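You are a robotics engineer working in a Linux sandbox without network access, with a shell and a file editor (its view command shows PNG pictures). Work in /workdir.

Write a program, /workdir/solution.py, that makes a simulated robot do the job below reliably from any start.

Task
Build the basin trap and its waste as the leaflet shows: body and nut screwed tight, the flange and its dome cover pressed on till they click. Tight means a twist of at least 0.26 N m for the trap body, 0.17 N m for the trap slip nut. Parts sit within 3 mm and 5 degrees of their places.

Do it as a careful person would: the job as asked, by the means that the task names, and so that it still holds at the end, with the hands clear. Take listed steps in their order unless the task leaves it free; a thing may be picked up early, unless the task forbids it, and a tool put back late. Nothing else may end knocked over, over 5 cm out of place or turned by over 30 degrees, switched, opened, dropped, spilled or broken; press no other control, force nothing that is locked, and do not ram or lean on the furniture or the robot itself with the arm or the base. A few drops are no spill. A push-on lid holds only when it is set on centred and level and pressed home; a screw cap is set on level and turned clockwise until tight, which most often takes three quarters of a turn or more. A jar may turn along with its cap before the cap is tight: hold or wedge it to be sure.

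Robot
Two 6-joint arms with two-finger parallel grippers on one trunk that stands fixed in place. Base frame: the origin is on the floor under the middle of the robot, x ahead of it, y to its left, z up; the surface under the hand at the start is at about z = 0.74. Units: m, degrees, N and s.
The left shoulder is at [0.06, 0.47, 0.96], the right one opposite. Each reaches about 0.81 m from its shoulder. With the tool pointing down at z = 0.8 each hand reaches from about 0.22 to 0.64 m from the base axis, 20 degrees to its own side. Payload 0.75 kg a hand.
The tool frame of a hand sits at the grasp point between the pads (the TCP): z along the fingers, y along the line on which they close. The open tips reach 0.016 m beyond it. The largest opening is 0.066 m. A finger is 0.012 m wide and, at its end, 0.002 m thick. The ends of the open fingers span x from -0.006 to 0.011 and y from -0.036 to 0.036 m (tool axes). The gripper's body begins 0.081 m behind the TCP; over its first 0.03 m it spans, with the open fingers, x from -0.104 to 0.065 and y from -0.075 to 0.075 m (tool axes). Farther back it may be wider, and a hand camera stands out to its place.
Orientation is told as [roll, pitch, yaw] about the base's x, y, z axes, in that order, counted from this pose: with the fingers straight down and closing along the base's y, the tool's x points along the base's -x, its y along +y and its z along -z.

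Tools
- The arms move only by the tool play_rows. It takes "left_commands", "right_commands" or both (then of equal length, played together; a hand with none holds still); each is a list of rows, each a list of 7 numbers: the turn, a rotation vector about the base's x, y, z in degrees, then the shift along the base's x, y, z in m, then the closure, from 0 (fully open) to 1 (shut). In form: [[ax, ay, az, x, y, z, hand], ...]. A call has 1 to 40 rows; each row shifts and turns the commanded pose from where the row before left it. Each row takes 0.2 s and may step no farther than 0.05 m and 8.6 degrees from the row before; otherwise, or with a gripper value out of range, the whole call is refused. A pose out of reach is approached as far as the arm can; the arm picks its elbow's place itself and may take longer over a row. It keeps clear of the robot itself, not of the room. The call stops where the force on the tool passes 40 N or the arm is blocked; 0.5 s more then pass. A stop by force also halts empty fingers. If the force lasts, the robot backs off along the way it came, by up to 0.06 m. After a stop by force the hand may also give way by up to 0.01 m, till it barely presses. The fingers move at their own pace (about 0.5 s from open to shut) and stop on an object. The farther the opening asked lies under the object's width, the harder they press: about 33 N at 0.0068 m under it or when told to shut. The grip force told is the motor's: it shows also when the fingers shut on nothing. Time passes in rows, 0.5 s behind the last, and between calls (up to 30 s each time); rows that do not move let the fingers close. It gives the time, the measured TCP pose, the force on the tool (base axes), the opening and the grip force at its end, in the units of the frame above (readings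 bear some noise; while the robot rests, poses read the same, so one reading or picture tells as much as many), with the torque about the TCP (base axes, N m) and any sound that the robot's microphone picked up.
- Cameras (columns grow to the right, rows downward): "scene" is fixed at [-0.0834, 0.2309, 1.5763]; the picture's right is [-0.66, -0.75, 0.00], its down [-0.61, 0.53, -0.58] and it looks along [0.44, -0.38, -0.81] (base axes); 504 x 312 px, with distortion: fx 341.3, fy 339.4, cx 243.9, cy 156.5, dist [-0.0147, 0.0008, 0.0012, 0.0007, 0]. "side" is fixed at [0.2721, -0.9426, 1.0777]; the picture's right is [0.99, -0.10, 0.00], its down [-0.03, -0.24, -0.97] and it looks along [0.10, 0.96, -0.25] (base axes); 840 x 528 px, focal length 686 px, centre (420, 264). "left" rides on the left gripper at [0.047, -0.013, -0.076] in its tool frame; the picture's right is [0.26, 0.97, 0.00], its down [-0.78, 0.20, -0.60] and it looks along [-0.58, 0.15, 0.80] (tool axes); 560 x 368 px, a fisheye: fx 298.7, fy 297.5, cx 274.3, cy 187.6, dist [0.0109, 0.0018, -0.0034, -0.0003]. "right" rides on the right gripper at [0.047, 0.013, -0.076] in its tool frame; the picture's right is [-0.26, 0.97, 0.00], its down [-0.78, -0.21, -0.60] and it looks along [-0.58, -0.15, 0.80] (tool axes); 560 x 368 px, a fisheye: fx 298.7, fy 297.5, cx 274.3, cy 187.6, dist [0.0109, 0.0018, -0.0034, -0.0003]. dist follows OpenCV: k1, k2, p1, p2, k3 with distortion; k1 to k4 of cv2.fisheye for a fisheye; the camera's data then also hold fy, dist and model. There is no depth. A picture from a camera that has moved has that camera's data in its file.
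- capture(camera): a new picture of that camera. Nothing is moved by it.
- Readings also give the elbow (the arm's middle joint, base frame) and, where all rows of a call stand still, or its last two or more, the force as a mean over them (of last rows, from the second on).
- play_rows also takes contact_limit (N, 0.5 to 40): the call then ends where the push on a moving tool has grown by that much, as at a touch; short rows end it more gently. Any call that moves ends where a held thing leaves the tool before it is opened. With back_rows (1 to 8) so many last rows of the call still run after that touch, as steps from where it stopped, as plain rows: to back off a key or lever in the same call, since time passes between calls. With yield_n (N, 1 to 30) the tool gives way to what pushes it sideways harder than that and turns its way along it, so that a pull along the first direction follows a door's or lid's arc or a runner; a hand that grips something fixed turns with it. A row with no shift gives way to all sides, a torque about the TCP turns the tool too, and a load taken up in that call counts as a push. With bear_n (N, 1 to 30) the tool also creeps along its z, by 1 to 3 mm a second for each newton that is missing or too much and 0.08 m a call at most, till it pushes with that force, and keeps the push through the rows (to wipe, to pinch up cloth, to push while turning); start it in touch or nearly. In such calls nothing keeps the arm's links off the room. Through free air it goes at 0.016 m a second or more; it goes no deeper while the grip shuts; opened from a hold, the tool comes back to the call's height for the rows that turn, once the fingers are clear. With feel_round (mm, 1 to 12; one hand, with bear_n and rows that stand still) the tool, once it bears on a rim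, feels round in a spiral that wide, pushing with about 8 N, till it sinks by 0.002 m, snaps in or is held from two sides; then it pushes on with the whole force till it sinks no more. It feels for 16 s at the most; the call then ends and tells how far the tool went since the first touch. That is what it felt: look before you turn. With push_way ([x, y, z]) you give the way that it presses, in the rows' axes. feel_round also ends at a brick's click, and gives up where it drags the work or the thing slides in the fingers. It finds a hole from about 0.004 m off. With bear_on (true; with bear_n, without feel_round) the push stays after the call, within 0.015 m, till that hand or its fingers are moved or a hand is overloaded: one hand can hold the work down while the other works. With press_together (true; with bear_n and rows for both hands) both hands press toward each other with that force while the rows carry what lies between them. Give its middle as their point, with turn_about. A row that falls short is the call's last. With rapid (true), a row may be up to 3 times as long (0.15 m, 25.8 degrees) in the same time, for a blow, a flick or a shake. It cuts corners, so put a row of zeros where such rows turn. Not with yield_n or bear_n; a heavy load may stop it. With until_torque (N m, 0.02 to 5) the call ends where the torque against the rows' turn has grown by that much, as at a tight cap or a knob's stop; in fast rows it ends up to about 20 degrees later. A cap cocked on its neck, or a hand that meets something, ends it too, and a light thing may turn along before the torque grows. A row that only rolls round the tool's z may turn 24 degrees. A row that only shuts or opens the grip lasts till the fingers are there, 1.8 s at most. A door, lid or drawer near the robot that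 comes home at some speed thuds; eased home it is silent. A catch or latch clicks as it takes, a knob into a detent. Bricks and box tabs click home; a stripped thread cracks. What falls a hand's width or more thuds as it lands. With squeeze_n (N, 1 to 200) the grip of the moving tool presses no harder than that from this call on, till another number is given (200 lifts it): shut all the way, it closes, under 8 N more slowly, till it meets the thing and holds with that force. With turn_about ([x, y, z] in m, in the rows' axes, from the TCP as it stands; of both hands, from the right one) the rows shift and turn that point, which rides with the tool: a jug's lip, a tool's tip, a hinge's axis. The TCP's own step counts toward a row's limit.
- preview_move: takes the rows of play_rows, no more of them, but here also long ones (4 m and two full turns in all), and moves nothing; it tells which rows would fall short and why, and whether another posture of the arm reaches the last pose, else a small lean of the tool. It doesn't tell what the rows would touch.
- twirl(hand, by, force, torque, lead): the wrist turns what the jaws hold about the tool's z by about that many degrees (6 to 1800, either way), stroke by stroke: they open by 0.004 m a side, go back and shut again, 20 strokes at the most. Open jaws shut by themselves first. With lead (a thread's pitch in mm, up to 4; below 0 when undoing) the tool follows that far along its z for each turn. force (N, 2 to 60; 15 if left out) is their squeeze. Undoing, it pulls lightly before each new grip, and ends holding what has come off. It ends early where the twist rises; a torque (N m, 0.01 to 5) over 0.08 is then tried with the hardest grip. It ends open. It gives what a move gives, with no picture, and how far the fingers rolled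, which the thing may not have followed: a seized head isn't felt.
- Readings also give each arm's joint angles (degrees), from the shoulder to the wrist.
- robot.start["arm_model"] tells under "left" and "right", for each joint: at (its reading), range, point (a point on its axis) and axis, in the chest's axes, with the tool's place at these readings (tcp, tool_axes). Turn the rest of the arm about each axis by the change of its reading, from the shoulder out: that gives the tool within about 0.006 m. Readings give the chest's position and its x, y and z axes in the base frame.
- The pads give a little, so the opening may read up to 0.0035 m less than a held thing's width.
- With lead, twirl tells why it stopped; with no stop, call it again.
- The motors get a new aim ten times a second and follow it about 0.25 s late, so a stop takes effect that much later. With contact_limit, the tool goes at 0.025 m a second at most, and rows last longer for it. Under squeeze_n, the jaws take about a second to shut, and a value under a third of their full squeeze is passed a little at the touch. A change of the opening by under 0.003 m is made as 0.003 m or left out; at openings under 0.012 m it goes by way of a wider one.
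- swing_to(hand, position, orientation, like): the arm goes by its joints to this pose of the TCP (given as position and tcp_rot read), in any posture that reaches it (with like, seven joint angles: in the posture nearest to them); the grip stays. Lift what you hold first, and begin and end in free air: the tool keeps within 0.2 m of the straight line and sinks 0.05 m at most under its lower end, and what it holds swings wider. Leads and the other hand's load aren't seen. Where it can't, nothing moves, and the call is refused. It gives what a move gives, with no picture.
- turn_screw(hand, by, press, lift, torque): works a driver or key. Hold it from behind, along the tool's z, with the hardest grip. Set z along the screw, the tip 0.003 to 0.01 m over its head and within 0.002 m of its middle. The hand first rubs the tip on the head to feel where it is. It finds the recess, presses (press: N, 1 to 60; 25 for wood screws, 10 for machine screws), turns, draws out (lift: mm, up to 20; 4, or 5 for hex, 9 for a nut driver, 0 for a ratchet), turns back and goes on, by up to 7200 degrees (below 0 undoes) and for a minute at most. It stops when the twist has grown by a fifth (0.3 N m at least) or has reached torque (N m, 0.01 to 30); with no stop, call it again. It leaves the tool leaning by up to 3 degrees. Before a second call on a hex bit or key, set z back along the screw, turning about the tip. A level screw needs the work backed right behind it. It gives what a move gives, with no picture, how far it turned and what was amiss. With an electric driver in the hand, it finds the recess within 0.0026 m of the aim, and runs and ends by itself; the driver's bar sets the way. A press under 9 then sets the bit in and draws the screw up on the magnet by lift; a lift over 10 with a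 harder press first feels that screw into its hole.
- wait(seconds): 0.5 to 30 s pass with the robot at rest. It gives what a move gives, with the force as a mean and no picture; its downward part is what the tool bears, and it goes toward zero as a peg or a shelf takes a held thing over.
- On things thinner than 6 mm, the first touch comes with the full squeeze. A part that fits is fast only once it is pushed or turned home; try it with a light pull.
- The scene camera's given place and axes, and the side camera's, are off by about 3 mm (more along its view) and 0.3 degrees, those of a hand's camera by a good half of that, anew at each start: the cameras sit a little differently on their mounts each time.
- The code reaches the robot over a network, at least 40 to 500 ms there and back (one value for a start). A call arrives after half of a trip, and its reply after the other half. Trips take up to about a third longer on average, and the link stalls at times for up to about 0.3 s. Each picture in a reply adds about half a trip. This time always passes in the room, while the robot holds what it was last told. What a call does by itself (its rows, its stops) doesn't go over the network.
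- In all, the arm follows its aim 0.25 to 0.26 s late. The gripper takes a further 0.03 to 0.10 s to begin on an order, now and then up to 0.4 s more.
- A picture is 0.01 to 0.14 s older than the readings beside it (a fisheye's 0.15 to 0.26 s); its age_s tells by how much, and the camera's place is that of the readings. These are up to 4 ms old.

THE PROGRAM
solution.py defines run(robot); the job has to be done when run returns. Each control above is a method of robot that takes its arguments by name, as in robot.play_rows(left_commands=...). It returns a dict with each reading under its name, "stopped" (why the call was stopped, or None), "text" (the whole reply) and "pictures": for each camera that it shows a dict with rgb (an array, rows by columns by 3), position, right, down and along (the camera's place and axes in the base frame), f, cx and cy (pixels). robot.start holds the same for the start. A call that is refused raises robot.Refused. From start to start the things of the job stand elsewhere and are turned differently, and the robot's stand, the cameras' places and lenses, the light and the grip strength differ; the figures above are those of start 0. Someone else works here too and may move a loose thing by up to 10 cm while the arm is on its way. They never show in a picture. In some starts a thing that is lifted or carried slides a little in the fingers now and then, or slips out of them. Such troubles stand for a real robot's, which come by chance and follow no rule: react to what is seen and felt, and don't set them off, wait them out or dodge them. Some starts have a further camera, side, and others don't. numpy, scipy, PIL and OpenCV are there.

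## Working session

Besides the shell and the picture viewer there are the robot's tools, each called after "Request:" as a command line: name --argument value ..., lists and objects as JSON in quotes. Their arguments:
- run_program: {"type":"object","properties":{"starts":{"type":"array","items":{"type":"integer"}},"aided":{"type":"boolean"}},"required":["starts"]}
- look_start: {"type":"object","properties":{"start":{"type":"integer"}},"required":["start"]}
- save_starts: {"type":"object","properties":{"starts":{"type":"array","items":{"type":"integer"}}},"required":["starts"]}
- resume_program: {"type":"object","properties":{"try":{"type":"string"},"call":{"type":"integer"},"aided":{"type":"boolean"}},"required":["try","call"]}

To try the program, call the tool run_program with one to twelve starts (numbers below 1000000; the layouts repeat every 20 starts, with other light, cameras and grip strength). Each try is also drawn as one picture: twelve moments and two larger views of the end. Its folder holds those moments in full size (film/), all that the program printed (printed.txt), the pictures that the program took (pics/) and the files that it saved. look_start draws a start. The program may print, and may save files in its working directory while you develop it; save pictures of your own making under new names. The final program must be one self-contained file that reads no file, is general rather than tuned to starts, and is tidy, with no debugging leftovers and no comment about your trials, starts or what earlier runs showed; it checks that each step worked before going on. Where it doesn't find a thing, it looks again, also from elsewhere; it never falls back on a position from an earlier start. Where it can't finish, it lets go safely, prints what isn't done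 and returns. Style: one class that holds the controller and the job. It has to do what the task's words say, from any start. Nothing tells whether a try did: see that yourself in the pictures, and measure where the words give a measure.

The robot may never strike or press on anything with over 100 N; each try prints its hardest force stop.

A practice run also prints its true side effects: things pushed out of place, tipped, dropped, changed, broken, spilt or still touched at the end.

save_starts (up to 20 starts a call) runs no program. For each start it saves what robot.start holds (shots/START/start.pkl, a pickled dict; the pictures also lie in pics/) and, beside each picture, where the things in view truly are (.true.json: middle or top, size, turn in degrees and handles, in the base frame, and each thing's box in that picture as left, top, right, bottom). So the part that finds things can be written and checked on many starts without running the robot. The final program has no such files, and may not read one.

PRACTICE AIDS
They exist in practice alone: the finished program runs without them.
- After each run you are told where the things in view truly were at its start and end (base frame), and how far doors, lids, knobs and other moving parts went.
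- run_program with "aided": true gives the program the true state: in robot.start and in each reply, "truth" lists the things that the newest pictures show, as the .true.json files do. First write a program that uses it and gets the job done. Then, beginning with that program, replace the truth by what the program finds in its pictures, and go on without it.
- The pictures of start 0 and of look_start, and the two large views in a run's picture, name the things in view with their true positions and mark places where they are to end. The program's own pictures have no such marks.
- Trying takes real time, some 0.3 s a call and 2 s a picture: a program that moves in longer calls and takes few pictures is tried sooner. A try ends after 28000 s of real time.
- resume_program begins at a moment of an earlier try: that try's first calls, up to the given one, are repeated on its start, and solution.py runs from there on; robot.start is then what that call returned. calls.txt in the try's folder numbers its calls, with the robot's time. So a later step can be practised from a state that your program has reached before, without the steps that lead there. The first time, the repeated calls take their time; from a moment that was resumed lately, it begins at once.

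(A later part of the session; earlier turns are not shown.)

Request:
run_program --starts '[42,44,45,49,54,60]' --aided true

```text
start 42: the program ran to its end; ended at 2720 s after 1258 calls; force stops 0; side effects: none; picture: runs/036_start42/film.png
truly, at the start (base frame, m): trap bowl middle [0.387, -0.065, 0.773], turned 29.0 degrees; large trap seal middle [0.294, 0.142, 0.757], turned -88.0 degrees; trap inlet pipe middle [0.499, 0.223, 0.8], turned 30.0 degrees; trap cone washer middle [0.356, 0.234, 0.758], turned -88.0 degrees; trap slip ring middle [0.276, 0.231, 0.756], turned -88.0 degrees; hair catcher basket middle [0.494, 0.125, 0.767], turned 174.0 degrees; trap body middle [0.502, -0.055, 0.774], turned 43.0 degrees; trap slip nut middle [0.382, -0.15, 0.76], turned -57.0 degrees; basin waste flange middle [0.352, -0.343, 0.763], turned 147.0 degrees; waste dome cover middle [0.402, -0.235, 0.755], turned -107.0 degrees; teal work board middle [0.374, 0.009, 0.753], turned -88.0 degrees; basin trap leaflet middle [0.707, -0.002, 0.873], turned -82.0 degrees
truly, at the end (base frame, m): trap bowl middle [0.291, 0.008, 0.773], turned 28.0 degrees; large trap seal middle [0.29, 0.008, 0.786], turned 60.0 degrees; trap inlet pipe middle [0.291, 0.008, 0.866], turned -9.0 degrees; trap cone washer middle [0.29, 0.008, 0.873], turned -128.0 degrees; trap slip ring middle [0.291, 0.008, 0.878], turned -67.0 degrees; hair catcher basket middle [0.292, 0.008, 0.944], turned 95.0 degrees; trap body middle [0.296, -0.004, 0.829], turned -65.0 degrees; trap slip nut middle [0.291, 0.008, 0.872], turned -50.0 degrees; basin waste flange middle [0.291, 0.008, 0.926], turned -85.0 degrees; waste dome cover middle [0.292, 0.008,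 0.962], turned -37.0 degrees
truly, parts that move: heated towel rail switch slides from 0 (shut) to 13 (open) mm: 0 at the start, 0 to 0 on the way, 0 at the end
[-0.5, -0.9, 0.5] in 3 push 6.0 F [0.7, 0.6, 6.6]
[1229 2647s] hold dome change [-0.1, -0.1, -0.2] [-0.  -0.8  0. ] agree 0.23 gap 50.7
[1229 2647s] sight: off axis [-0.8, -1.1] z 209.2 tilt [-0.3 -0.6] base tilt [ 1.7 -2.2] stack moved [0.4, 0.2] agree 0.15
[1235 2653s] inspect dome at [-82.0, 0.1, 209.6] tilt 0.6 (0.206, True) stack moved [-0.4, -0.1] agree 0.15  | true mid [-82.0, -0.0, 215.0] tilt 0 z [208.0, 223.0]
[1235 2653s]   proud 2.7
[1246 2685s]   dipped in 3 off [0.6, 0.4, -0.7] F [0.8, 1.2, 3.0]
   [1250] SOUND ['heard: snap']
[1250 2693s]   lowered: left [0.5, 0.5, 5.5] in 4 push 9.0 F [-0.1, 0.1, 11.1]
[1256 2705s] inspect dome at [-82.2, 0.5, 208.3] tilt 0.1 (0.192, True) stack moved [0.3, 0.1] agree 0.14  | true mid [-82.0, 1.0, 214.0] tilt 0 z [207.0, 222.0]
[1256 2705s]   proud 1.3
[1258 2720s] finished ['bowl', 'seal', 'body', 'pipe', 'washer', 'ring', 'nut', 'flange', 'basket', 'dome']

.................................................................................................................................................................................................................................................................................................................................................................................................................................................................................................................................................................................................................................................................................................................................................................................................................................................................................................................................................................................................................................................................................................................................................................................................................................................................................................................................................................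...........................................................................................................................................................................................
[1258 2720s] finished 10 setbacks 4
cpu 195.8 MB 428 calls 1259 pictures 247

start 44: the program ran to its end; ended at 1942 s after 883 calls; force stops 0; side effects: none; picture: runs/036_start44/film.png
truly, at the start (base frame, m): trap bowl middle [0.435, -0.005, 0.773], turned 169.0 degrees; large trap seal middle [0.375, 0.194, 0.757], turned -91.0 degrees; trap inlet pipe middle [0.526, 0.186, 0.8], turned -90.0 degrees; trap cone washer middle [0.441, 0.294, 0.758], turned -91.0 degrees; trap slip ring middle [0.361, 0.295, 0.756], turned -91.0 degrees; hair catcher basket middle [0.586, 0.221, 0.767], turned 56.0 degrees; trap body middle [0.542, -0.081, 0.789], turned -91.0 degrees; trap slip nut middle [0.358, 0.027, 0.76], turned -11.0 degrees; basin waste flange middle [0.459, -0.238, 0.764], turned -168.0 degrees; waste dome cover middle [0.349, -0.185, 0.755], turned 176.0 degrees; teal work board middle [0.448, 0.069, 0.753], turned -91.0 degrees
truly, at the end (base frame, m): trap bowl middle [0.332, -0.045, 0.773], turned 172.0 degrees; large trap seal middle [0.331, -0.045, 0.786], turned -163.0 degrees; trap inlet pipe middle [0.331, -0.045, 0.866], turned 149.0 degrees; trap cone washer middle [0.331, -0.045, 0.873], turned 163.0 degrees; trap slip ring middle [0.331, -0.045, 0.878], turned -6.0 degrees; hair catcher basket middle [0.332, -0.044, 0.944], turned 26.0 degrees; trap body middle [0.333, -0.031, 0.829], turned 85.0 degrees; trap slip nut middle [0.332, -0.045, 0.872], turned -120.0 degrees; basin waste flange middle [0.331, -0.045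, 0.926], turned 104.0 degrees; waste dome cover middle [0.332, -0.044, 0.962], turned -175.0 degrees
truly, parts that move: heated towel rail switch slides from 0 (shut) to 13 (open) mm: 0 at the start, 0 to 0 on the way, 0 at the end
.1, -0.6, 0.1] in 5 push 9.0 F [1.9, 1.4, 9.8]
[855 1866s] hold dome change [-0.2, 0.0, -0.4] [ 0.3 -1.  -0. ] agree 0.19 gap 50.4
[855 1866s] sight: off axis [-0.6, -0.4] z 209.1 tilt [-0.5 -0.3] base tilt [1.9 0.3] stack moved [0.5, -0.2] agree 0.16
[862 1875s] inspect dome at [-115.6, -115.3, 210.0] tilt 2.2 (0.206, True) stack moved [1.0, -0.3] agree 0.16  | true mid [-115.0, -115.0, 215.0] tilt 0 z [208.0, 223.0]
[862 1875s]   proud 3.5
[872 1907s]   dipped in 2 off [0.0, 0.3, -0.9] F [2.4, 2.8, 2.0]
   [875] SOUND ['heard: snap']
[875 1914s]   lowered: left [0.1, -0.3, 5.6] in 3 push 6.0 F [-0.1, -2.6, 7.6]
[881 1927s] inspect dome at [-115.8, -114.8, 208.2] tilt 0.3 (0.181, True) stack moved [-0.3, -0.7] agree 0.14  | true mid [-114.0, -115.0, 214.0] tilt 0 z [207.0, 222.0]
[881 1927s]   proud 1.3
[883 1942s] finished ['bowl', 'seal', 'body', 'pipe', 'washer', 'ring', 'nut', 'flange', 'basket', 'dome']

.......................................................................................................................................................................................................................................................................................................................................................................................................................................................................................................................................................................................................................................................................................................................................................................................................................................................................................................................................................................................................................................................................................................................................................................................................................................................................................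.....................................................................................................................................................................................................................................................................
[883 1942s] finished 10 setbacks 0
cpu 109.9 MB 428 calls 884 pictures 184

start 45: the program ran to its end; ended at 3022 s after 1286 calls; force stops 2, the hardest at 48 N; side effects: bt body is still touched; picture: runs/036_start45/film.png
truly, at the start (base frame, m): trap bowl middle [0.337, 0.111, 0.773], turned -30.0 degrees; large trap seal middle [0.32, 0.211, 0.757], turned -91.0 degrees; trap inlet pipe middle [0.542, 0.125, 0.8], turned 81.0 degrees; trap cone washer middle [0.387, 0.311, 0.758], turned -91.0 degrees; trap slip ring middle [0.307, 0.312, 0.756], turned -91.0 degrees; hair catcher basket middle [0.458, 0.16, 0.767], turned 24.0 degrees; trap body middle [0.485, -0.065, 0.789], turned -91.0 degrees; trap slip nut middle [0.388, -0.009, 0.76], turned 89.0 degrees; basin waste flange middle [0.416, -0.221, 0.764], turned 44.0 degrees; waste dome cover middle [0.405, -0.111, 0.755], turned 176.0 degrees; teal work board middle [0.393, 0.085, 0.753], turned -91.0 degrees
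truly, at the end (base frame, m): trap bowl middle [0.266, -0.001, 0.773], turned 101.0 degrees; large trap seal middle [0.266, -0.001, 0.786], turned -36.0 degrees; trap inlet pipe middle [0.543, 0.124, 0.8], turned 81.0 degrees; trap cone washer middle [0.389, 0.311, 0.758], turned -91.0 degrees; trap slip ring middle [0.309, 0.312, 0.756], turned -91.0 degrees; hair catcher basket middle [0.459, 0.16, 0.767], turned 24.0 degrees; trap body middle [0.254, -0.006, 0.829], turned -155.0 degrees; trap slip nut middle [0.389, -0.008, 0.76], turned 89.0 degrees; basin waste flange middle [0.416, -0.221, 0.764], turned 44.0 degrees; waste dome cover middle [0.405, -0.111, 0.755], turned 176.0 degrees; teal work board middle [0.394, 0.085, 0.753], turned -91.0 degrees; basin trap leaflet middle [0.694, 0.023, 0.873], turned -90.0 degrees
m after the stop); the commanded pose is now the measured one ['work', 'carry_on', 'build_in', 'build_in', 'screw', 'stroke', 'stroke']
Setback: the arm was stopped: stopped in row 4 (left hand): the force on the tool passed its limit at 48 N (the readings are from after the stop); the commanded pose is now the measured one
Traceback (most recent call last):
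  File "solution.py", line 1895, in run
    try: experiment(robot)
         ~~~~~~~~~~^^^^^^^
  File "solution.py", line 2125, in experiment
    b = builder(robot, T_); b.resumed = CHECKPOINT is not None and not getattr(b, 'from_work', 0); b.build(); b.say('finished', b.done)
                                                                                                   ~~~~~~~^^
  File "solution.py", line 1829, in build
    return self.work()
           ~~~~~~~~~^^
  File "solution.py", line 2117, in work
    if s.setbacks > MAX_SETBACKS: raise RuntimeError('too many setbacks')
                                  ^^^^^^^^^^^^^^^^^^^^^^^^^^^^^^^^^^^^^^^
RuntimeError: too many setbacks

................................................................................................................................................................................................................................................................................................................................................................................................................................................................................................................................................................................................................................................................................................................................................................................................................................................................................................................................................................................................................................................................................................................................................................................................................................................
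 line 2117, in work
    if s.setbacks > MAX_SETBACKS: raise RuntimeError('too many setbacks')
                                  ^^^^^^^^^^^^^^^^^^^^^^^^^^^^^^^^^^^^^^^
RuntimeError: too many setbacks

cpu 190.3 MB 429 calls 1287 pictures 178

start 49: the program ran to its end; ended at 3299 s after 1448 calls; force stops 0; side effects: none; picture: runs/036_start49/film.png
truly, at the start (base frame, m): trap bowl middle [0.414, -0.083, 0.773], turned 151.0 degrees; large trap seal middle [0.347, 0.092, 0.757], turned -87.0 degrees; trap inlet pipe middle [0.63, 0.261, 0.755], turned 114.0 degrees; trap cone washer middle [0.406, 0.191, 0.758], turned -87.0 degrees; trap slip ring middle [0.327, 0.186, 0.756], turned -87.0 degrees; hair catcher basket middle [0.54, 0.047, 0.767], turned -60.0 degrees; trap body middle [0.502, -0.187, 0.776], turned 15.0 degrees; trap slip nut middle [0.308, -0.268, 0.76], turned -61.0 degrees; basin waste flange middle [0.56, -0.271, 0.771], turned 14.0 degrees; waste dome cover middle [0.439, -0.302, 0.755], turned -2.0 degrees; teal work board middle [0.429, -0.033, 0.753], turned -87.0 degrees
truly, at the end (base frame, m): trap bowl middle [0.299, 0.045, 0.773], turned -26.0 degrees; large trap seal middle [0.299, 0.045, 0.786], turned 113.0 degrees; trap inlet pipe middle [0.63, 0.261, 0.755], turned 114.0 degrees; trap cone washer middle [0.3, 0.046, 0.873], turned 169.0 degrees; trap slip ring middle [0.3, 0.046, 0.878], turned 131.0 degrees; hair catcher basket middle [0.54, 0.047, 0.767], turned -61.0 degrees; trap body middle [0.287, 0.04, 0.829], turned -155.0 degrees; trap slip nut middle [0.299, 0.045, 0.872], turned 158.0 degrees; basin waste flange middle [0.56, -0.272, 0.771], turned 14.0 degrees; waste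 dome cover middle [0.439, -0.305, 0.754], turned -2.0 degrees; teal work board middle [0.429, -0.033, 0.753], turned -87.0 degrees
7.0]
[1445 3296s] stroke left q5 157..-157 20:0.14/0.3/z132.8 20:0.10/0.5/z131.9 20:0.05/0.1/z130.1 20:0.15/0.2/z128.1 20:0.17/0.2/z127.1 20:0.16/0.9/z126.8 20:0.15/1.0/z126.7
[1448 3299s] SETBACK the nut would not come tight ['work', 'work', 'carry_on', 'build_in', 'build_in', 'screw']
Setback: the nut would not come tight
Traceback (most recent call last):
  File "solution.py", line 1895, in run
    try: experiment(robot)
         ~~~~~~~~~~^^^^^^^
  File "solution.py", line 2125, in experiment
    b = builder(robot, T_); b.resumed = CHECKPOINT is not None and not getattr(b, 'from_work', 0); b.build(); b.say('finished', b.done)
                                                                                                   ~~~~~~~^^
  File "solution.py", line 1829, in build
    return self.work()
           ~~~~~~~~~^^
  File "solution.py", line 2117, in work
    if s.setbacks > MAX_SETBACKS: raise RuntimeError('too many setbacks')
                                  ^^^^^^^^^^^^^^^^^^^^^^^^^^^^^^^^^^^^^^^
RuntimeError: too many setbacks

................................................................................................................................................................................................................................................................................................................................................................................................................................................................................................................................................................................................................................................................................................................................................................................................................................................................................................................................................................................................................................................................................................................................................................................................................................................
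 line 2117, in work
    if s.setbacks > MAX_SETBACKS: raise RuntimeError('too many setbacks')
                                  ^^^^^^^^^^^^^^^^^^^^^^^^^^^^^^^^^^^^^^^
RuntimeError: too many setbacks

cpu 225.5 MB 429 calls 1449 pictures 237

start 54: the program ran to its end; ended at 3257 s after 1423 calls; force stops 0; side effects: none; picture: runs/036_start54/film.png
truly, at the start (base frame, m): trap bowl middle [0.506, -0.176, 0.773], turned -70.0 degrees; large trap seal middle [0.419, 0.084, 0.757], turned -90.0 degrees; trap inlet pipe middle [0.628, 0.187, 0.8], turned -62.0 degrees; trap cone washer middle [0.484, 0.185, 0.758], turned -90.0 degrees; trap slip ring middle [0.404, 0.185, 0.756], turned -90.0 degrees; hair catcher basket middle [0.562, 0.062, 0.767], turned 27.0 degrees; trap body middle [0.589, -0.188, 0.789], turned -90.0 degrees; trap slip nut middle [0.419, -0.095, 0.76], turned 121.0 degrees; basin waste flange middle [0.555, -0.338, 0.763], turned -164.0 degrees; waste dome cover middle [0.375, -0.316, 0.753], turned 146.0 degrees; teal work board middle [0.494, -0.04, 0.753], turned -90.0 degrees
truly, at the end (base frame, m): trap bowl middle [0.372, -0.06, 0.773], turned -4.0 degrees; large trap seal middle [0.372, -0.061, 0.786], turned -124.0 degrees; trap inlet pipe middle [0.372, -0.06, 0.866], turned 118.0 degrees; trap cone washer middle [0.372, -0.06, 0.873], turned 149.0 degrees; trap slip ring middle [0.372, -0.06, 0.878], turned 60.0 degrees; hair catcher basket middle [0.373, -0.061, 0.944], turned 21.0 degrees; trap body middle [0.361, -0.052, 0.829], turned 144.0 degrees; trap slip nut middle [0.372, -0.06, 0.872], turned 0.0 degrees; basin waste flange middle [0.372, -0.06, 0.926], turned -128.0 degrees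; waste dome cover middle [0.373, -0.061, 0.962], turned -89.0 degrees
 1.4] in 7 push 9.0 F [-1.7, -1.1, 4.4]
[1394 3169s] hold dome change [-0.3, -0.1, 0.8] [ 0.4 -1.8  0. ] agree 0.19 gap 49.7
[1394 3169s] sight: off axis [-0.0, 1.2] z 209.3 tilt [-1.2 -0.4] base tilt [ 1.2 -1.8] stack moved [0.3, -0.3] agree 0.07
[1401 3186s] inspect dome at [-120.9, -21.1, 209.6] tilt 1.9 (0.194, True) stack moved [-1.3, 2.0] agree 0.07  | true mid [-121.0, -21.0, 215.0] tilt 0 z [208.0, 223.0]
[1401 3186s]   proud 3.0
[1410 3218s]   dipped in 2 off [0.5, 0.5, -0.5] F [0.8, 1.9, 2.2]
   [1415] SOUND ['heard: snap']
[1415 3229s]   lowered: left [0.5, 0.1, 5.5] in 5 push 12.0 F [-0.3, 0.6, 12.6]
[1421 3242s] inspect dome at [-120.8, -21.3, 208.2] tilt 1.3 (0.18, True) stack moved [-0.1, 0.1] agree 0.10  | true mid [-121.0, -21.0, 214.0] tilt 0 z [207.0, 222.0]
[1421 3242s]   proud 1.5
[1423 3257s] finished ['bowl', 'seal', 'body', 'pipe', 'washer', 'ring', 'nut', 'flange', 'basket', 'dome']

...............................................................................................................................................................................................................................................................................................................................................................................................................................................................................................................................................................................................................................................................................................................................................................................................................................................................................................................................................................................................................................................................................................................................................................................................................................................................................................................................................................................................................................................................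.............................................................................................
[1423 3257s] finished 10 setbacks 4
cpu 232.0 MB 446 calls 1424 pictures 291

start 60: the program ran to its end; ended at 2145 s after 1111 calls; force stops 0; side effects: none; picture: runs/036_start60/film.png
truly, at the start (base frame, m): trap bowl middle [0.298, -0.126, 0.773], turned -74.0 degrees; large trap seal middle [0.319, 0.054, 0.757], turned -91.0 degrees; trap inlet pipe middle [0.5, -0.082, 0.8], turned 155.0 degrees; trap cone washer middle [0.386, 0.153, 0.758], turned -91.0 degrees; trap slip ring middle [0.306, 0.155, 0.756], turned -91.0 degrees; hair catcher basket middle [0.533, 0.115, 0.767], turned -171.0 degrees; trap body middle [0.484, -0.222, 0.789], turned -91.0 degrees; trap slip nut middle [0.294, -0.03, 0.76], turned -161.0 degrees; basin waste flange middle [0.452, -0.327, 0.771], turned -118.0 degrees; waste dome cover middle [0.359, -0.381, 0.747], turned -157.0 degrees; teal work board middle [0.392, -0.072, 0.753], turned -91.0 degrees; basin trap leaflet middle [0.686, -0.196, 0.873], turned -87.0 degrees
truly, at the end (base frame, m): trap bowl middle [0.279, -0.012, 0.773], turned 31.0 degrees; large trap seal middle [0.278, -0.011, 0.786], turned 90.0 degrees; trap inlet pipe middle [0.279, -0.012, 0.866], turned 59.0 degrees; trap cone washer middle [0.279, -0.012, 0.873], turned 57.0 degrees; trap slip ring middle [0.279, -0.012, 0.878], turned 57.0 degrees; hair catcher basket middle [0.278, -0.012, 0.944], turned 167.0 degrees; trap body middle [0.271, -0.023, 0.829], turned -124.0 degrees; trap slip nut middle [0.279, -0.012, 0.872], turned -30.0 degrees; basin waste flange middle [0.279, -0.012, 0.926], turned -76.0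 degrees; waste dome cover middle [0.278, -0.012, 0.962], turned 173.0 degrees
0.5] in 4 push 3.0 F [-1.0, -1.6, -0.6]
[1081 2071s] hold dome change [-0.3, -0.2, 0.6] [-0.1 -1.6  0. ] agree 0.21 gap 51.1
[1081 2071s] sight: off axis [0.5, 1.0] z 208.4 tilt [-1.6 -0.3] base tilt [ 2.5 -3.4] stack moved [-0.1, -1.3] agree 0.12
[1088 2080s] inspect dome at [-112.6, 52.9, 207.1] tilt 3.5 (0.096, True) stack moved [-0.1, -0.6] agree 0.14  | true mid [-116.0, 58.0, 215.0] tilt 0 z [208.0, 223.0]
[1088 2080s]   proud 0.9
[1098 2108s]   dipped in 2 off [0.3, -0.2, 1.2] F [-1.2, 0.3, 2.4]
   [1103] SOUND ['heard: snap']
[1103 2118s]   lowered: left [0.4, -0.8, 4.9] in 5 push 12.0 F [0.6, -1.1, 10.1]
[1109 2130s] inspect dome at [-110.3, 56.1, 207.3] tilt 1.1 (0.102, True) stack moved [0.9, -0.9] agree 0.10  | true mid [-115.0, 58.0, 214.0] tilt 0 z [207.0, 222.0]
[1109 2130s]   proud 0.6
[1111 2145s] finished ['bowl', 'seal', 'body', 'pipe', 'washer', 'ring', 'nut', 'flange', 'basket', 'dome']

.......................................................................................................................................................................................................................................................................................................................................................................................................................................................................................................................................................................................................................................................................................................................................................................................................................................................................................................................................................................................................................................................................................................................................................................................................................................................................................................................................................................................................................................................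.....................................................................................................
[1111 2145s] finished 10 setbacks 1
cpu 134.6 MB 429 calls 1112 pictures 239
```

```bash
cd /workdir; tail -3 /tmp/mon.txt | cut -c1-200; sort -k4 -n /tmp/mon.txt | tail -2 | cut -c1-200; pkill -f 'while true'; for s in 42 44 45 49 54 60; do echo "== $s"; grep -E "SETBACK|DETOUR|swing|SOUND|no viewpoint" runs/036_start$s/printed.txt | cut -c1-210; done
```

```text
11:16:18 Mem: 3984 281 3784 13 84 3702 21/0.4
11:16:48 Mem: 3984 282 3784 13 84 3702 21/0.4
11:17:18 Mem: 3984 283 3782 13 84 3700 21/0.4
09:32:41 Mem: 3984 2124 1689 13 396 1860 348/14.9 348/9.6 348/17.6 348/15.4 347/10.5 316/17.7 21/0.4 14/0.2 14/0.2 14/0.2 14/0.2 14/0.2 14/0.2 4/0.0 4/0.0 4/0.0 4/0.0 4/0.0 4/0.0 3/0.0 3/0.0 3/0.0 3/0
09:32:11 Mem: 3984 2222 1577 13 410 1762 397/5.5 354/6.8 348/16.1 348/12.7 348/16.0 348/13.3 21/0.4 14/0.2 14/0.2 14/0.3 14/0.3 14/0.3 14/0.3 4/0.0 4/0.0 4/0.0 4/0.0 4/0.0 4/0.0 3/0.0 3/0.0 3/0.0 3/0.
== 42
[53 164s] SETBACK the bowl is not where it was ['work', 'carry_on', 'build_in', 'build_in', 'place_bowl', 'fetch', 'pick']
[227 514s] no viewpoint left [-76.0, -11.0, 40.3]
[280 626s] no viewpoint left [-75.1, -12.3, 40.3]
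[312 688s] SETBACK the seal would not go home ['work', 'work', 'carry_on', 'build_in', 'build_in', 'seat']
[368 835s] no viewpoint left [-75.2, -11.8, 40.3]
[414 936s] no viewpoint left [-75.0, -12.6, 40.3]
[443 993s] SETBACK the seal would not go home ['work', 'work', 'carry_on', 'build_in', 'build_in', 'seat']
   [1014] SOUND ['heard: snap']
[1094 2350s] SETBACK the left hand cannot go straight on ['work', 'work', 'carry_on', 'build_in', 'build_in', 'let_go', 'go']
   [1250] SOUND ['heard: snap']
== 44
[430 972s] swing right [ 67. -10. 135. -23.  13.  31.] [ 60.  -7. 145.  -2. -13.   3.] off [-0.1 -1.  -0.7  0.1  0.2 -0.4]
[435 987s] swing right [ 54.   5. 134.  -0. -14.  -1.] [ 44.   1. 123.  -0.  11.  -1.] off [ 0.   1.1  0.5  0.4 -0.8 -0.5]
[477 1073s] swing right [ 48. -12. 144.  60.  12. -73.] [ 57. -13. 150.  13. -11. -16.] off [-0.3  1.1 -0.4 -0.9  0.4  1.5]
[482 1088s] swing right [ 55.   1. 140.   1. -14.  -1.] [ 44.  -3. 128.   1.  11.  -1.] off [ 0.3  1.   0.4 -0.7 -0.1  0.9]
   [741] SOUND ['heard: snap']
   [875] SOUND ['heard: snap']
== 45
[53 165s] SETBACK the bowl is not where it was ['work', 'carry_on', 'build_in', 'build_in', 'place_bowl', 'fetch', 'pick']
[231 563s] swing right [ 10. -14.  88.   1.  91.  -0.] [ 10. -15.  90.   0.  90.   0.] off [-0.1  0.6 -0.1  0.1  0.1 -0.1]
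[273 654s] SETBACK the seal would not go home ['work', 'work', 'carry_on', 'build_in', 'build_in', 'seat']
[541 1241s] SETBACK the body would not come tight ['work', 'work', 'carry_on', 'build_in', 'build_in', 'screw']
[757 1752s] SETBACK the body would not come tight ['work', 'work', 'carry_on', 'build_in', 'build_in', 'screw']
[944 2198s] SETBACK the arm was stopped: stopped in row 11 (left hand): the held thing left the tool; the commanded pose is now the measured one ['work', 'carry_on', 'build_in', 'build_in', 'screw', 'stroke', '
[952 2212s] swing left [ 11. -14.  87.  -1.  91.   1.] [ 10. -15.  90.   0.  90.   0.] off [-0.7  0.7  0.5  0.7 -0.6 -0.4]
[1152 2691s] SETBACK the body would not come tight ['work', 'work', 'carry_on', 'build_in', 'build_in', 'screw']
[1286 3022s] SETBACK the arm was stopped: stopped in row 4 (left hand): the force on the tool passed its limit at 48 N (the readings are from after the stop); the commanded pose is now the measured one ['work',
    if s.setbacks > MAX_SETBACKS: raise RuntimeError('too many setbacks')
    if s.setbacks > MAX_SETBACKS: raise RuntimeError('too many setbacks')
== 49
[300 668s] SETBACK no hand can take the pipe ['work', 'carry_on', 'build_in', 'build_in', 'mount', 'fetch', 'restage']
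[439 1011s] SETBACK the pipe would not go home ['work', 'work', 'carry_on', 'build_in', 'build_in', 'seat']
[572 1343s] SETBACK the pipe would not go home ['work', 'work', 'carry_on', 'build_in', 'build_in', 'seat']
[706 1668s] SETBACK the pipe would not go home ['work', 'work', 'carry_on', 'build_in', 'build_in', 'seat']
[837 1985s] SETBACK the pipe would not go home ['work', 'work', 'carry_on', 'build_in', 'build_in', 'seat']
[953 2251s] swing right [ 78.  -4. 124.   1.  12.  16.] [ 78.  -1. 130.  34. -11. -16.] off [ 0.4 -1.4 -0.5 -1.3  0.9  1.7]
[958 2265s] swing right [ 67.  10. 122.  46. -13. -31.] [ 52.   3. 114.  35.  13. -24.] off [ 0.6  1.   0.3 -0.9 -0.3  1.1]
[1238 2824s] SETBACK the nut would not come tight ['work', 'work', 'carry_on', 'build_in', 'build_in', 'screw']
[1448 3299s] SETBACK the nut would not come tight ['work', 'work', 'carry_on', 'build_in', 'build_in', 'screw']
    if s.setbacks > MAX_SETBACKS: raise RuntimeError('too many setbacks')
    if s.setbacks > MAX_SETBACKS: raise RuntimeError('too many setbacks')
== 54
[78 221s] SETBACK the bowl is not where it was ['work', 'carry_on', 'build_in', 'build_in', 'place_bowl', 'fetch', 'pick']
[291 762s] SETBACK the seal would not go home ['work', 'work', 'carry_on', 'build_in', 'build_in', 'seat']
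[371 992s] swing left [ 34.  13. 107. -26.  15.  12.] [ 43.  24. 113. -37. -14.  18.] off [-0.1 -1.1  0.2  1.1 -0.2 -0.9]
[399 1037s] swing left [ 42.  24. 114. -36. -14.  17.] [ 35.  15. 108. -28.  10.  14.] off [ 0.2  0.8  0.6  0.9 -0.5 -0.6]
[803 1847s] swing right [ 63.  -9. 141. -88.  15. 101.] [ 45.  -5. 141. -71. -13.  66.] off [ 0.8 -2.  -0.2 -0.4  1.1  0.3]
[808 1864s] swing right [ 36.   5. 126. -39. -11.  27.] [ 30.   1. 118. -31.  12.  22.] off [ 0.1  0.9  0.7  2.  -0.3 -1.9]
   [1131] SOUND ['heard: snap']
[1197 2710s] SETBACK the flange would not go home ['work', 'work', 'carry_on', 'build_in', 'build_in', 'seat']
[1230 2816s] SETBACK the flange is not to be seen ['work', 'work', 'carry_on', 'build_in', 'build_in']
   [1415] SOUND ['heard: snap']
== 60
[198 426s] no viewpoint right [-111.0, 62.8, 40.1]
   [917] SOUND ['heard: snap']
[974 1863s] SETBACK the dome is not where it was ['work', 'carry_on', 'build_in', 'build_in', 'mount', 'fetch', 'pick']
   [1103] SOUND ['heard: snap']
```

```bash
cd /workdir && for d in runs/036_*; do echo $d $(stat -c %y $d/solution.py | cut -c12-19) $(stat -c %y $d/printed.txt | cut -c12-19); done; sed -n '/=== STEP bowl/,/=== STEP body/p' runs/036_start42/printed.txt | grep -v -E "stock|checkpoint|settled" | cut -c1-190 | head -110
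```

```text
runs/036_start42 09:29:36 10:29:42
runs/036_start44 09:30:03 10:15:58
runs/036_start45 09:29:36 10:46:30
runs/036_start49 09:29:36 10:34:39
runs/036_start54 09:30:06 10:40:18
runs/036_start60 09:29:31 10:22:42
[50 130s] === STEP bowl
[50 130s] site [-76.0, 0.0, 0.0] reach [0.52 0.53] in way []
[50 130s] plan bowl 24 places -> ('right', 'slant 0', 'lean 0', 'cost 4', [51.0, 46.0, 73.0, 2.0, 60.0, 7.0]) cpu 1.1
[53 164s] refit bowl at [11.2, -72.3, 0.0] tilt 0.0 moved [1.1, 3.3, -0.0] (0.022, False)  | true mid [-42.0, -66.0, 25.0] tilt 0 z [0.0, 50.0]
[53 164s] SETBACK the bowl is not where it was ['work', 'carry_on', 'build_in', 'build_in', 'place_bowl', 'fetch', 'pick']
Setback: the bowl is not where it was
[81 247s] doubts [] found 10
[81 247s] === STEP bowl
[81 247s] site [-76.0, -12.0, 0.0] reach [0.52 0.53] in way []
[81 247s] plan bowl 24 places -> ('right', 'slant 0', 'lean 0', 'cost 4', [56.0, 41.0, 81.0, 2.0, 56.0, -2.0]) cpu 1.2
[84 271s] refit bowl at [-42.4, -66.6, -0.0] tilt 0.0 moved [-0.4, -0.1, -0.0] (0.301, True)  | true mid [-42.0, -66.0, 25.0] tilt 0 z [0.0, 50.0]
[87 276s] refit bowl at [-42.6, -66.8, -0.2] tilt 0.0 moved [-0.1, -0.2, -0.2] (0.288, True)  | true mid [-42.0, -66.0, 25.0] tilt 0 z [0.0, 50.0]
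[94 287s] closed gap 54.6
[96 289s] hold bowl change [-0.3, 0.1, -1.3] [ 0.3 -0.2 -0. ] agree 0.30 gap 54.6
[97 292s] brought to [-76.0, -12.0, 0.0] q [62. 44. 71.  2. 64.  4.]
[98 292s] hold bowl change [-0.0, -0.1, 0.2] [-0.  0. -0.] agree 0.29 gap 54.6
[104 303s]   lowered: left [0.4, 1.3, 1.0] in 4 push 3.0 F [0.8, 1.6, 4.4]
[109 308s] refit bowl at [-75.6, -10.7, -0.2] tilt 0.0 moved [-0.0, -0.2, 0.2] (0.293, True)  | true mid [-75.0, -9.0, 25.0] tilt 0 z [0.0, 50.0]
[109 308s] === STEP seal
[110 316s] plan seal 24 places -> ('left', 'slant 0', 'lean 0', 'cost 5', [54.0, 26.0, 115.0, -1.0, 36.0, -125.0]) cpu 0.9
[114 327s] refit seal at [-75.0, 136.1, 7.2] tilt 0.0 moved [-0.1, -0.1, -0.0] (0.211, True)  | true mid [-75.0, 136.0, 9.0] tilt 0 z [7.0, 11.0]
[117 333s] refit seal at [-74.9, 136.0, 7.2] tilt 0.0 moved [0.1, -0.1, 0.1] (0.253, True)  | true mid [-75.0, 136.0, 9.0] tilt 0 z [7.0, 11.0]
[123 342s] closed gap 3.5
[125 343s] hold seal change [-0.5, -0.6, -1.4] [0.7 0.2 0. ] agree 0.23 gap 3.5
[126 350s] brought to [-75.6, -10.7, 51.5] q [67. 47. 60. -1. 70. 37.]
[130 358s] hold seal change [0.1, -0.4, -1.2] [ 1.1 -0.9 -0. ] agree 0.24 gap 3.5
[130 358s] sight: off axis [-1.0, -3.1] z 70.5 tilt [0.4 2.1] base tilt [0. 0.] stack moved [0.0, 1.3] agree 0.25
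[134 363s] hold seal change [-0.1, 0.3, 0.7] [-0.7  0.1 -0. ] agree 0.23 gap 3.5
[134 363s] sight: off axis [0.8, 0.4] z 55.9 tilt [-0.3 -0.5] base tilt [0. 0.] stack moved [0.4, -0.4] agree 0.23
[139 372s]   dipped in 5 off [1.0, -1.8, 3.2] F [0.5, -1.2, 3.7]
[143 380s]   lowered: left [0.7, -1.4, 2.4] in 4 push 9.0 F [0.0, 2.0, 6.3]
[145 380s] hold seal change [0.1, -0.5, -1.3] [ 1.  -1.5 -0. ] agree 0.22 gap 3.5
[145 380s] sight: off axis [0.9, -2.1] z 55.0 tilt [-0.9  2.2] base tilt [0. 0.] stack moved [-0.3, 0.2] agree 0.22
[148 382s] hold seal change [-0.0, 0.1, 0.5] [-0.9  0.7  0. ] agree 0.24 gap 3.5
[148 382s] sight: off axis [0.1, 0.8] z 55.4 tilt [ 0.6 -1. ] base tilt [0. 0.] stack moved [0.1, -0.2] agree 0.22
[151 388s]   dipped in 2 off [1.0, -1.4, 3.8] F [-1.4, 0.7, 4.4]
[155 397s]   lowered: left [0.3, -1.1, 3.2] in 4 push 9.0 F [-1.4, 4.8, 8.4]
[157 397s] hold seal change [-0.2, 0.4, 1.3] [-1.3  0.9 -0. ] agree 0.22 gap 3.5
[157 397s] sight: off axis [1.0, -0.6] z 53.1 tilt [ 0.2 -1.6] base tilt [0. 0.] stack moved [-0.2, -0.1] agree 0.23
[161 401s] hold seal change [-0.1, 0.3, 0.8] [-0.7  0.3  0. ] agree 0.24 gap 3.5
[161 401s] sight: off axis [-0.7, 1.7] z 52.0 tilt [ 0.3 -1. ] base tilt [0. 0.] stack moved [0.1, -0.3] agree 0.23
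[172 419s]   dipped in 8 off [0.2, -0.7, 1.4] F [2.5, -4.1, -0.1]
[174 423s]   lowered: left [0.6, 1.0, 0.4] in 2 push 3.0 F [-2.2, 3.1, -0.6]
[176 423s] hold seal change [0.0, -0.1, 0.1] [-0.8  0.2 -0. ] agree 0.25 gap 3.5
[176 423s] sight: off axis [1.5, 1.1] z 51.8 tilt [-0.5 -0.6] base tilt [0. 0.] stack moved [-0.2, -0.1] agree 0.24
[180 427s] hold seal change [-0.1, 0.3, 0.8] [-1.1  0.3  0. ] agree 0.25 gap 3.5
[180 427s] sight: off axis [-0.3, 1.2] z 51.2 tilt [ 0.1 -0.7] base tilt [0. 0.] stack moved [-0.0, -0.1] agree 0.23
[192 447s]   dipped in 11 off [0.6, -1.4, 5.3] F [-1.5, 3.4, -0.8]
[194 451s]   lowered: left [-0.0, 0.4, 0.1] in 2 push 0.0 F [-1.0, 1.3, -1.4]
[196 451s] hold seal change [0.2, -0.6, -1.2] [0.8 0.4 0. ] agree 0.22 gap 3.5
[196 451s] sight: off axis [-0.3, 0.5] z 52.7 tilt [0.8 0.7] base tilt [0. 0.] stack moved [-0.0, 0.2] agree 0.24
[203 459s] inspect seal at [-76.3, -9.9, 45.4] tilt 0.6 (0.256, True) stack moved [0.0, 0.2] agree 0.23  | true mid [-76.0, -10.0, 47.0] tilt 1 z [44.0, 50.0]
[203 459s]   proud 9.6
[215 494s]   dipped in 4 off [-0.7, -0.4, -0.6] F [-2.4, -3.9, -0.4]
[223 510s]   lowered: left [-0.2, -0.0, 0.6] in 8 push 12.0 F [0.2, 0.9, 9.3]
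[227 514s] no viewpoint left [-76.0, -11.0, 40.3]
[227 514s] inspect seal at [-76.4, -10.8, 37.9] tilt 2.2 (0.278, True) stack moved [-0.2, 0.2] agree 0.28  | true mid [-76.0, -10.0, 38.0] tilt 0 z [36.0, 40.0]
[227 514s]   proud 2.4
[236 538s]   dipped in 1 off [-0.1, -0.3, 1.5] F [-1.0, 3.0, 0.1]
[250 563s]   lowered: left [-0.3, -0.3, 1.0] in 14 push 30.0 F [-1.0, 1.5, 24.3]
[256 574s] inspect seal at [-75.7, -11.2, 37.6] tilt 3.4 (0.234, True) stack moved [1.2, -1.3] agree 0.28  | true mid [-75.0, -11.0, 38.0] tilt 0 z [36.0, 40.0]
[256 574s]   proud 2.5
[271 612s]   dipped in 7 off [-0.5, -0.1, -0.5] F [-2.1, -3.1, -1.5]
[276 622s]   lowered: left [0.3, -0.0, 0.4] in 5 push 0.0 F [1.2, 0.3, -0.7]
[280 626s] no viewpoint left [-75.1, -12.3, 40.3]
[280 626s] inspect seal at [-75.6, -12.1, 37.3] tilt 3.9 (0.272, True) stack moved [-0.4, 0.2] agree 0.29  | true mid [-75.0, -11.0, 38.0] tilt 0 z [36.0, 40.0]
[280 626s]   proud 2.3
[297 663s]   dipped in 11 off [-0.1, 0.7, -2.5] F [-0.8, 1.7, -1.0]
[309 684s]   lowered: left [-0.2, -0.4, 0.7] in 12 push 30.0 F [0.1, -1.5, 26.9]
[312 688s] SETBACK the seal would not go home ['work', 'work', 'carry_on', 'build_in', 'build_in', 'seat']
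Setback: the seal would not go home
[340 765s] doubts [] found 10
[340 765s] === STEP seal
[343 787s] inspect seal at [-75.3, -12.9, 37.2] tilt 2.9 (0.174, True) stack moved [-0.4, -0.8] agree 0.23  | true mid [-75.0, -11.0, 38.0] tilt 0 z [36.0, 40.0]
[343 787s]   proud 1.9
[361 825s]   dipped in 11 off [0.6, 1.0, -0.6] F [-0.8, -0.9, -0.9]
[364 831s]   lowered: left [0.8, -0.6, 0.5] in 3 push 0.0 F [-2.0, -3.3, 0.5]
[368 835s] no viewpoint left [-75.2, -11.8, 40.3]
[368 835s] inspect seal at [-75.2, -11.9, 38.6] tilt 1.1 (0.272, True) stack moved [0.1, -0.1] agree 0.28  | true mid [-75.0, -11.0, 38.0] tilt 0 z [36.0, 40.0]
[368 835s]   proud 2.8
[376 858s]   dipped in 2 off [-0.4, 0.6, -0.6] F [1.6, -3.8, 0.6]
[388 879s]   lowered: left [-1.1, 0.0, 0.5] in 12 push 27.0 F [1.0, -0.6, 22.8]
[394 890s] inspect seal at [-74.9, -11.9, 38.3] tilt 4.4 (0.24, True) stack moved [0.1, -0.6] agree 0.29  | true mid [-75.0, -12.0, 38.0] tilt 0 z [36.0, 40.0]
[394 890s]   proud 3.4
[407 925s]   dipped in 5 off [0.1, -0.0, -2.2] F [0.8, -0.8, -0.3]
[410 931s]   lowered: left [0.9, 0.2, 0.3] in 3 push 0.0 F [-1.6, -2.4, -0.6]
[414 936s] no viewpoint left [-75.0, -12.6, 40.3]
[414 936s] inspect seal at [-75.5, -12.5, 37.7] tilt 2.3 (0.276, True) stack moved [-0.3, 0.3] agree 0.28  | true mid [-75.0, -12.0, 38.0] tilt 0 z [36.0, 40.0]
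[414 936s]   proud 2.3
[428 968s]   dipped in 7 off [0.5, -0.1, -2.1] F [2.3, -4.2, -0.5]
[440 988s]   lowered: left [-0.4, -0.3, 0.6] in 12 push 24.0 F [-0.3, 0.5, 18.8]
[443 993s] SETBACK the seal would not go home ['work', 'work', 'carry_on', 'build_in', 'build_in', 'seat']
Setback: the seal would not go home
[471 1068s] doubts [] found 10
[471 1068s] === STEP seal
[474 1089s] inspect seal at [-75.4, -11.3, 37.0] tilt 2.2 (0.178, True) stack moved [0.2, -0.1] agree 0.23  | true mid [-75.0, -11.0, 38.0] tilt 0 z [36.0, 40.0]
[474 1089s]   proud 1.6
[474 1089s] === STEP body
```

```bash
cd /workdir && sed -n '/=== STEP body/,$p' runs/036_start45/printed.txt | grep -E "stroke|regrip|SETB|inspect|closed|plan" | cut -c1-260 | head -50
```

```text
[305 761s] plan body 24 places -> None cpu 0.0
[305 761s] plan body 120 places -> ('right', 'slant 10', 'lean 10', 'cost 2', [43.0, 51.0, 53.0, 4.0, 68.0, 3.0]) cpu 1.5
[315 781s] closed gap 39.0
[330 812s] plan body 24 places -> ('right', 'slant 0', 'lean 0', 'cost 2', [56.0, 22.0, 105.0, 4.0, 54.0, 0.0]) cpu 0.0
[343 834s] closed gap 39.0
[371 894s] stroke right q5 -157..158 20:0.10/0.0/z134.1 20:0.07/0.3/z133.7 20:0.06/0.3/z133.3 20:0.03/0.0/z133.0 20:0.03/0.3/z132.7 20:0.07/0.3/z132.1 20:0.02/0.2/z132.0
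[384 920s] closed gap 39.9
[384 920s] regrip body at [-108.0, -85.0, 46.9] tilt 0.1 stack moved [0.3, -0.7] agree 0.21  | true mid [-118.0, -74.0, 88.0] tilt 0 z [46.0, 129.0]
[391 938s] stroke right q5 -162..153 20:0.06/0.0/z132.9 20:0.05/0.2/z132.3 20:0.02/0.1/z131.7 20:0.05/0.2/z131.5 20:0.02/0.1/z130.7 20:0.03/0.1/z130.5 20:0.04/0.0/z129.9
[404 963s] closed gap 39.4
[404 963s] regrip body at [-107.6, -85.3, 44.2] tilt 0.1 stack moved [0.4, 0.1] agree 0.19  | true mid [-121.0, -83.0, 85.0] tilt 0 z [44.0, 126.0]
[411 982s] stroke right q5 -162..153 20:0.03/0.2/z130.5 20:0.04/0.1/z130.0 20:0.03/0.3/z129.3 20:0.01/0.4/z128.8 20:0.04/0.0/z128.2 20:0.07/0.2/z127.7 20:0.04/0.1/z127.1
[424 1007s] closed gap 39.9
[424 1007s] regrip body at [-106.6, -84.0, 41.5] tilt 0.1 stack moved [0.7, 1.6] agree 0.21  | true mid [-116.0, -92.0, 82.0] tilt 0 z [41.0, 123.0]
[434 1029s] stroke right q5 -162..89 20:0.03/0.2/z127.1 20:0.04/0.3/z126.5 20:0.07/0.1/z125.9 20:0.16/0.7/z125.8 28:0.22/0.9/z125.7 30:0.25/0.8/z125.0 32:0.17/0.8/z124.3 34:0.27/1.1/z124.2 36:0.16/0.9/z124.0 38:0.28/1.2/z124.0
[446 1052s] closed gap 39.0
[446 1052s] regrip body at [-107.7, -83.0, 40.1] tilt 0.1 stack moved [-1.9, 0.7] agree 0.21  | true mid [-96.0, -86.0, 81.0] tilt 0 z [40.0, 122.0]
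[455 1071s] stroke right q5 -162..45 20:0.09/0.6/z127.4 20:0.15/0.6/z127.3 20:0.17/0.8/z127.3 28:0.18/0.7/z127.2 30:0.25/1.0/z127.2 32:0.28/1.2/z127.1 34:0.21/0.8/z126.6 36:0.25/1.0/z126.6 38:0.21/0.7/z124.0
[467 1093s] closed gap 39.8
[467 1093s] regrip body at [-109.1, -83.6, 41.1] tilt 0.6 stack moved [-0.3, -1.0] agree 0.07  | true mid [-121.0, -74.0, 82.0] tilt 2 z [40.0, 124.0]
[475 1108s] stroke right q5 -162..-34 20:0.18/0.5/z124.3 28:0.27/0.9/z124.3 30:0.22/0.7/z124.2 32:0.27/1.0/z124.2 34:0.32/1.4/z124.2 36:0.31/1.2/z124.1 38:0.34/1.2/z124.0 38:0.31/1.3/z124.0
[487 1128s] closed gap 39.1
[487 1128s] regrip body at [-110.4, -83.2, 39.7] tilt 0.1 stack moved [-2.6, 0.9] agree 0.21  | true mid [-98.0, -80.0, 81.0] tilt 0 z [40.0, 123.0]
[498 1153s] stroke right q5 -161..135 20:0.12/0.4/z125.4 20:0.09/0.3/z125.1 20:0.15/0.5/z124.8 20:0.08/0.5/z124.6 20:0.18/0.8/z124.6 28:0.18/1.0/z124.5 30:0.23/0.9/z124.5 32:0.29/1.3/z124.4 34:0.30/1.1/z124.4 36:0.26/1.2/z124.4 38:0.26/1.0/z124.2
[509 1175s] closed gap 39.8
[509 1175s] regrip body at [-112.4, -82.8, 40.0] tilt 0.2 stack moved [-1.7, -0.1] agree 0.23  | true mid [-109.0, -68.0, 81.0] tilt 0 z [40.0, 122.0]
[516 1194s] stroke right q5 -161..153 20:0.15/0.4/z126.0 20:0.10/0.4/z125.7 20:0.10/0.4/z125.5 20:0.13/0.5/z125.4 20:0.08/0.3/z125.3 20:0.16/0.6/z124.9 20:0.12/0.5/z124.5
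[529 1219s] closed gap 39.6
[529 1219s] regrip body at [-115.0, -82.5, 39.6] tilt 0.4 stack moved [-2.2, 0.2] agree 0.18  | true mid [-122.0, -69.0, 81.0] tilt 0 z [40.0, 122.0]
[538 1237s] stroke right q5 -161..12 20:0.15/0.8/z124.0 20:0.21/0.8/z124.1 28:0.26/1.0/z123.9 30:0.24/0.8/z123.9 32:0.31/1.0/z123.9 34:0.39/1.4/z123.8 34:0.30/1.0/z123.9 36:0.33/1.2/z124.0 38:0.31/1.1/z124.1
[541 1241s] SETBACK the body would not come tight ['work', 'work', 'carry_on', 'build_in', 'build_in', 'screw']
[572 1333s] inspect body at [-118.6, -84.0, 40.4] tilt 0.1 (0.2, True) stack moved [0.2, 0.0] agree -1.00  | true mid [-110.0, -93.0, 81.0] tilt 0 z [40.0, 122.0]
[582 1363s] closed gap 39.3
[582 1363s] regrip body at [-118.4, -84.7, 40.3] tilt 0.1 stack moved [0.2, -0.7] agree 0.21  | true mid [-110.0, -94.0, 81.0] tilt 0 z [40.0, 122.0]
[589 1382s] stroke right q5 -161..153 20:0.14/0.6/z126.5 20:0.19/0.4/z126.4 20:0.13/0.3/z126.0 20:0.12/0.5/z125.9 20:0.06/0.6/z125.9 20:0.19/0.7/z125.6 20:0.21/0.8/z125.7
[602 1407s] closed gap 40.0
[602 1407s] regrip body at [-119.4, -84.6, 40.3] tilt 0.3 stack moved [-0.7, -0.1] agree 0.21  | true mid [-106.0, -85.0, 81.0] tilt 0 z [40.0, 122.0]
[609 1427s] stroke right q5 -161..153 20:0.19/0.5/z124.0 20:0.11/0.2/z124.0 20:0.05/0.2/z124.0 20:0.16/0.4/z124.2 20:0.15/0.4/z124.1 20:0.16/0.2/z124.0 20:0.21/0.7/z123.9
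[622 1452s] closed gap 40.1
[622 1452s] regrip body at [-120.6, -83.9, 40.0] tilt 0.1 stack moved [-1.3, 1.1] agree 0.15  | true mid [-112.0, -73.0, 81.0] tilt 0 z [40.0, 122.0]
[629 1471s] stroke right q5 -160..154 20:0.14/0.1/z124.5 20:0.21/0.0/z124.1 20:0.22/0.1/z124.1 20:0.11/0.0/z124.2 20:0.16/0.1/z124.1 20:0.10/0.1/z124.2 20:0.15/0.0/z124.1
[641 1494s] closed gap 39.0
[641 1494s] regrip body at [-120.1, -85.1, 40.1] tilt 0.2 stack moved [0.6, -1.0] agree 0.15  | true mid [-121.0, -70.0, 81.0] tilt 0 z [40.0, 122.0]
[649 1516s] stroke right q5 -161..160 20:0.19/0.1/z126.3 20:0.20/0.2/z126.2 20:0.20/0.3/z126.1 20:0.20/0.3/z125.9 20:0.23/0.1/z126.0 28:0.22/0.4/z125.8 20:0.18/0.2/z125.8 20:0.17/0.1/z125.8
[662 1541s] closed gap 40.0
[662 1541s] regrip body at [-121.0, -83.8, 40.0] tilt 0.4 stack moved [-1.1, 0.9] agree 0.18  | true mid [-131.0, -73.0, 81.0] tilt 0 z [40.0, 122.0]
[669 1561s] stroke right q5 -160..154 20:0.15/0.1/z125.2 20:0.16/0.2/z124.8 20:0.12/0.3/z125.0 20:0.13/0.1/z124.5 20:0.18/0.0/z124.3 20:0.20/0.3/z124.3 20:0.19/0.1/z124.2
[682 1586s] closed gap 39.0
[682 1586s] regrip body at [-122.9, -83.5, 40.0] tilt 0.2 stack moved [-1.8, 0.5] agree 0.18  | true mid [-136.0, -83.0, 82.0] tilt 0 z [40.0, 123.0]
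[693 1612s] stroke right q5 -160..160 20:0.15/0.1/z125.7 20:0.23/0.2/z125.4 28:0.27/0.5/z125.1 30:0.29/0.4/z125.0 32:0.32/0.6/z124.6 34:0.30/0.5/z124.3 36:0.22/0.1/z124.2 20:0.17/0.1/z124.1 20:0.19/0.2/z124.2 20:0.15/0.1/z124.0 20:0.10/0.1/z124.0
```

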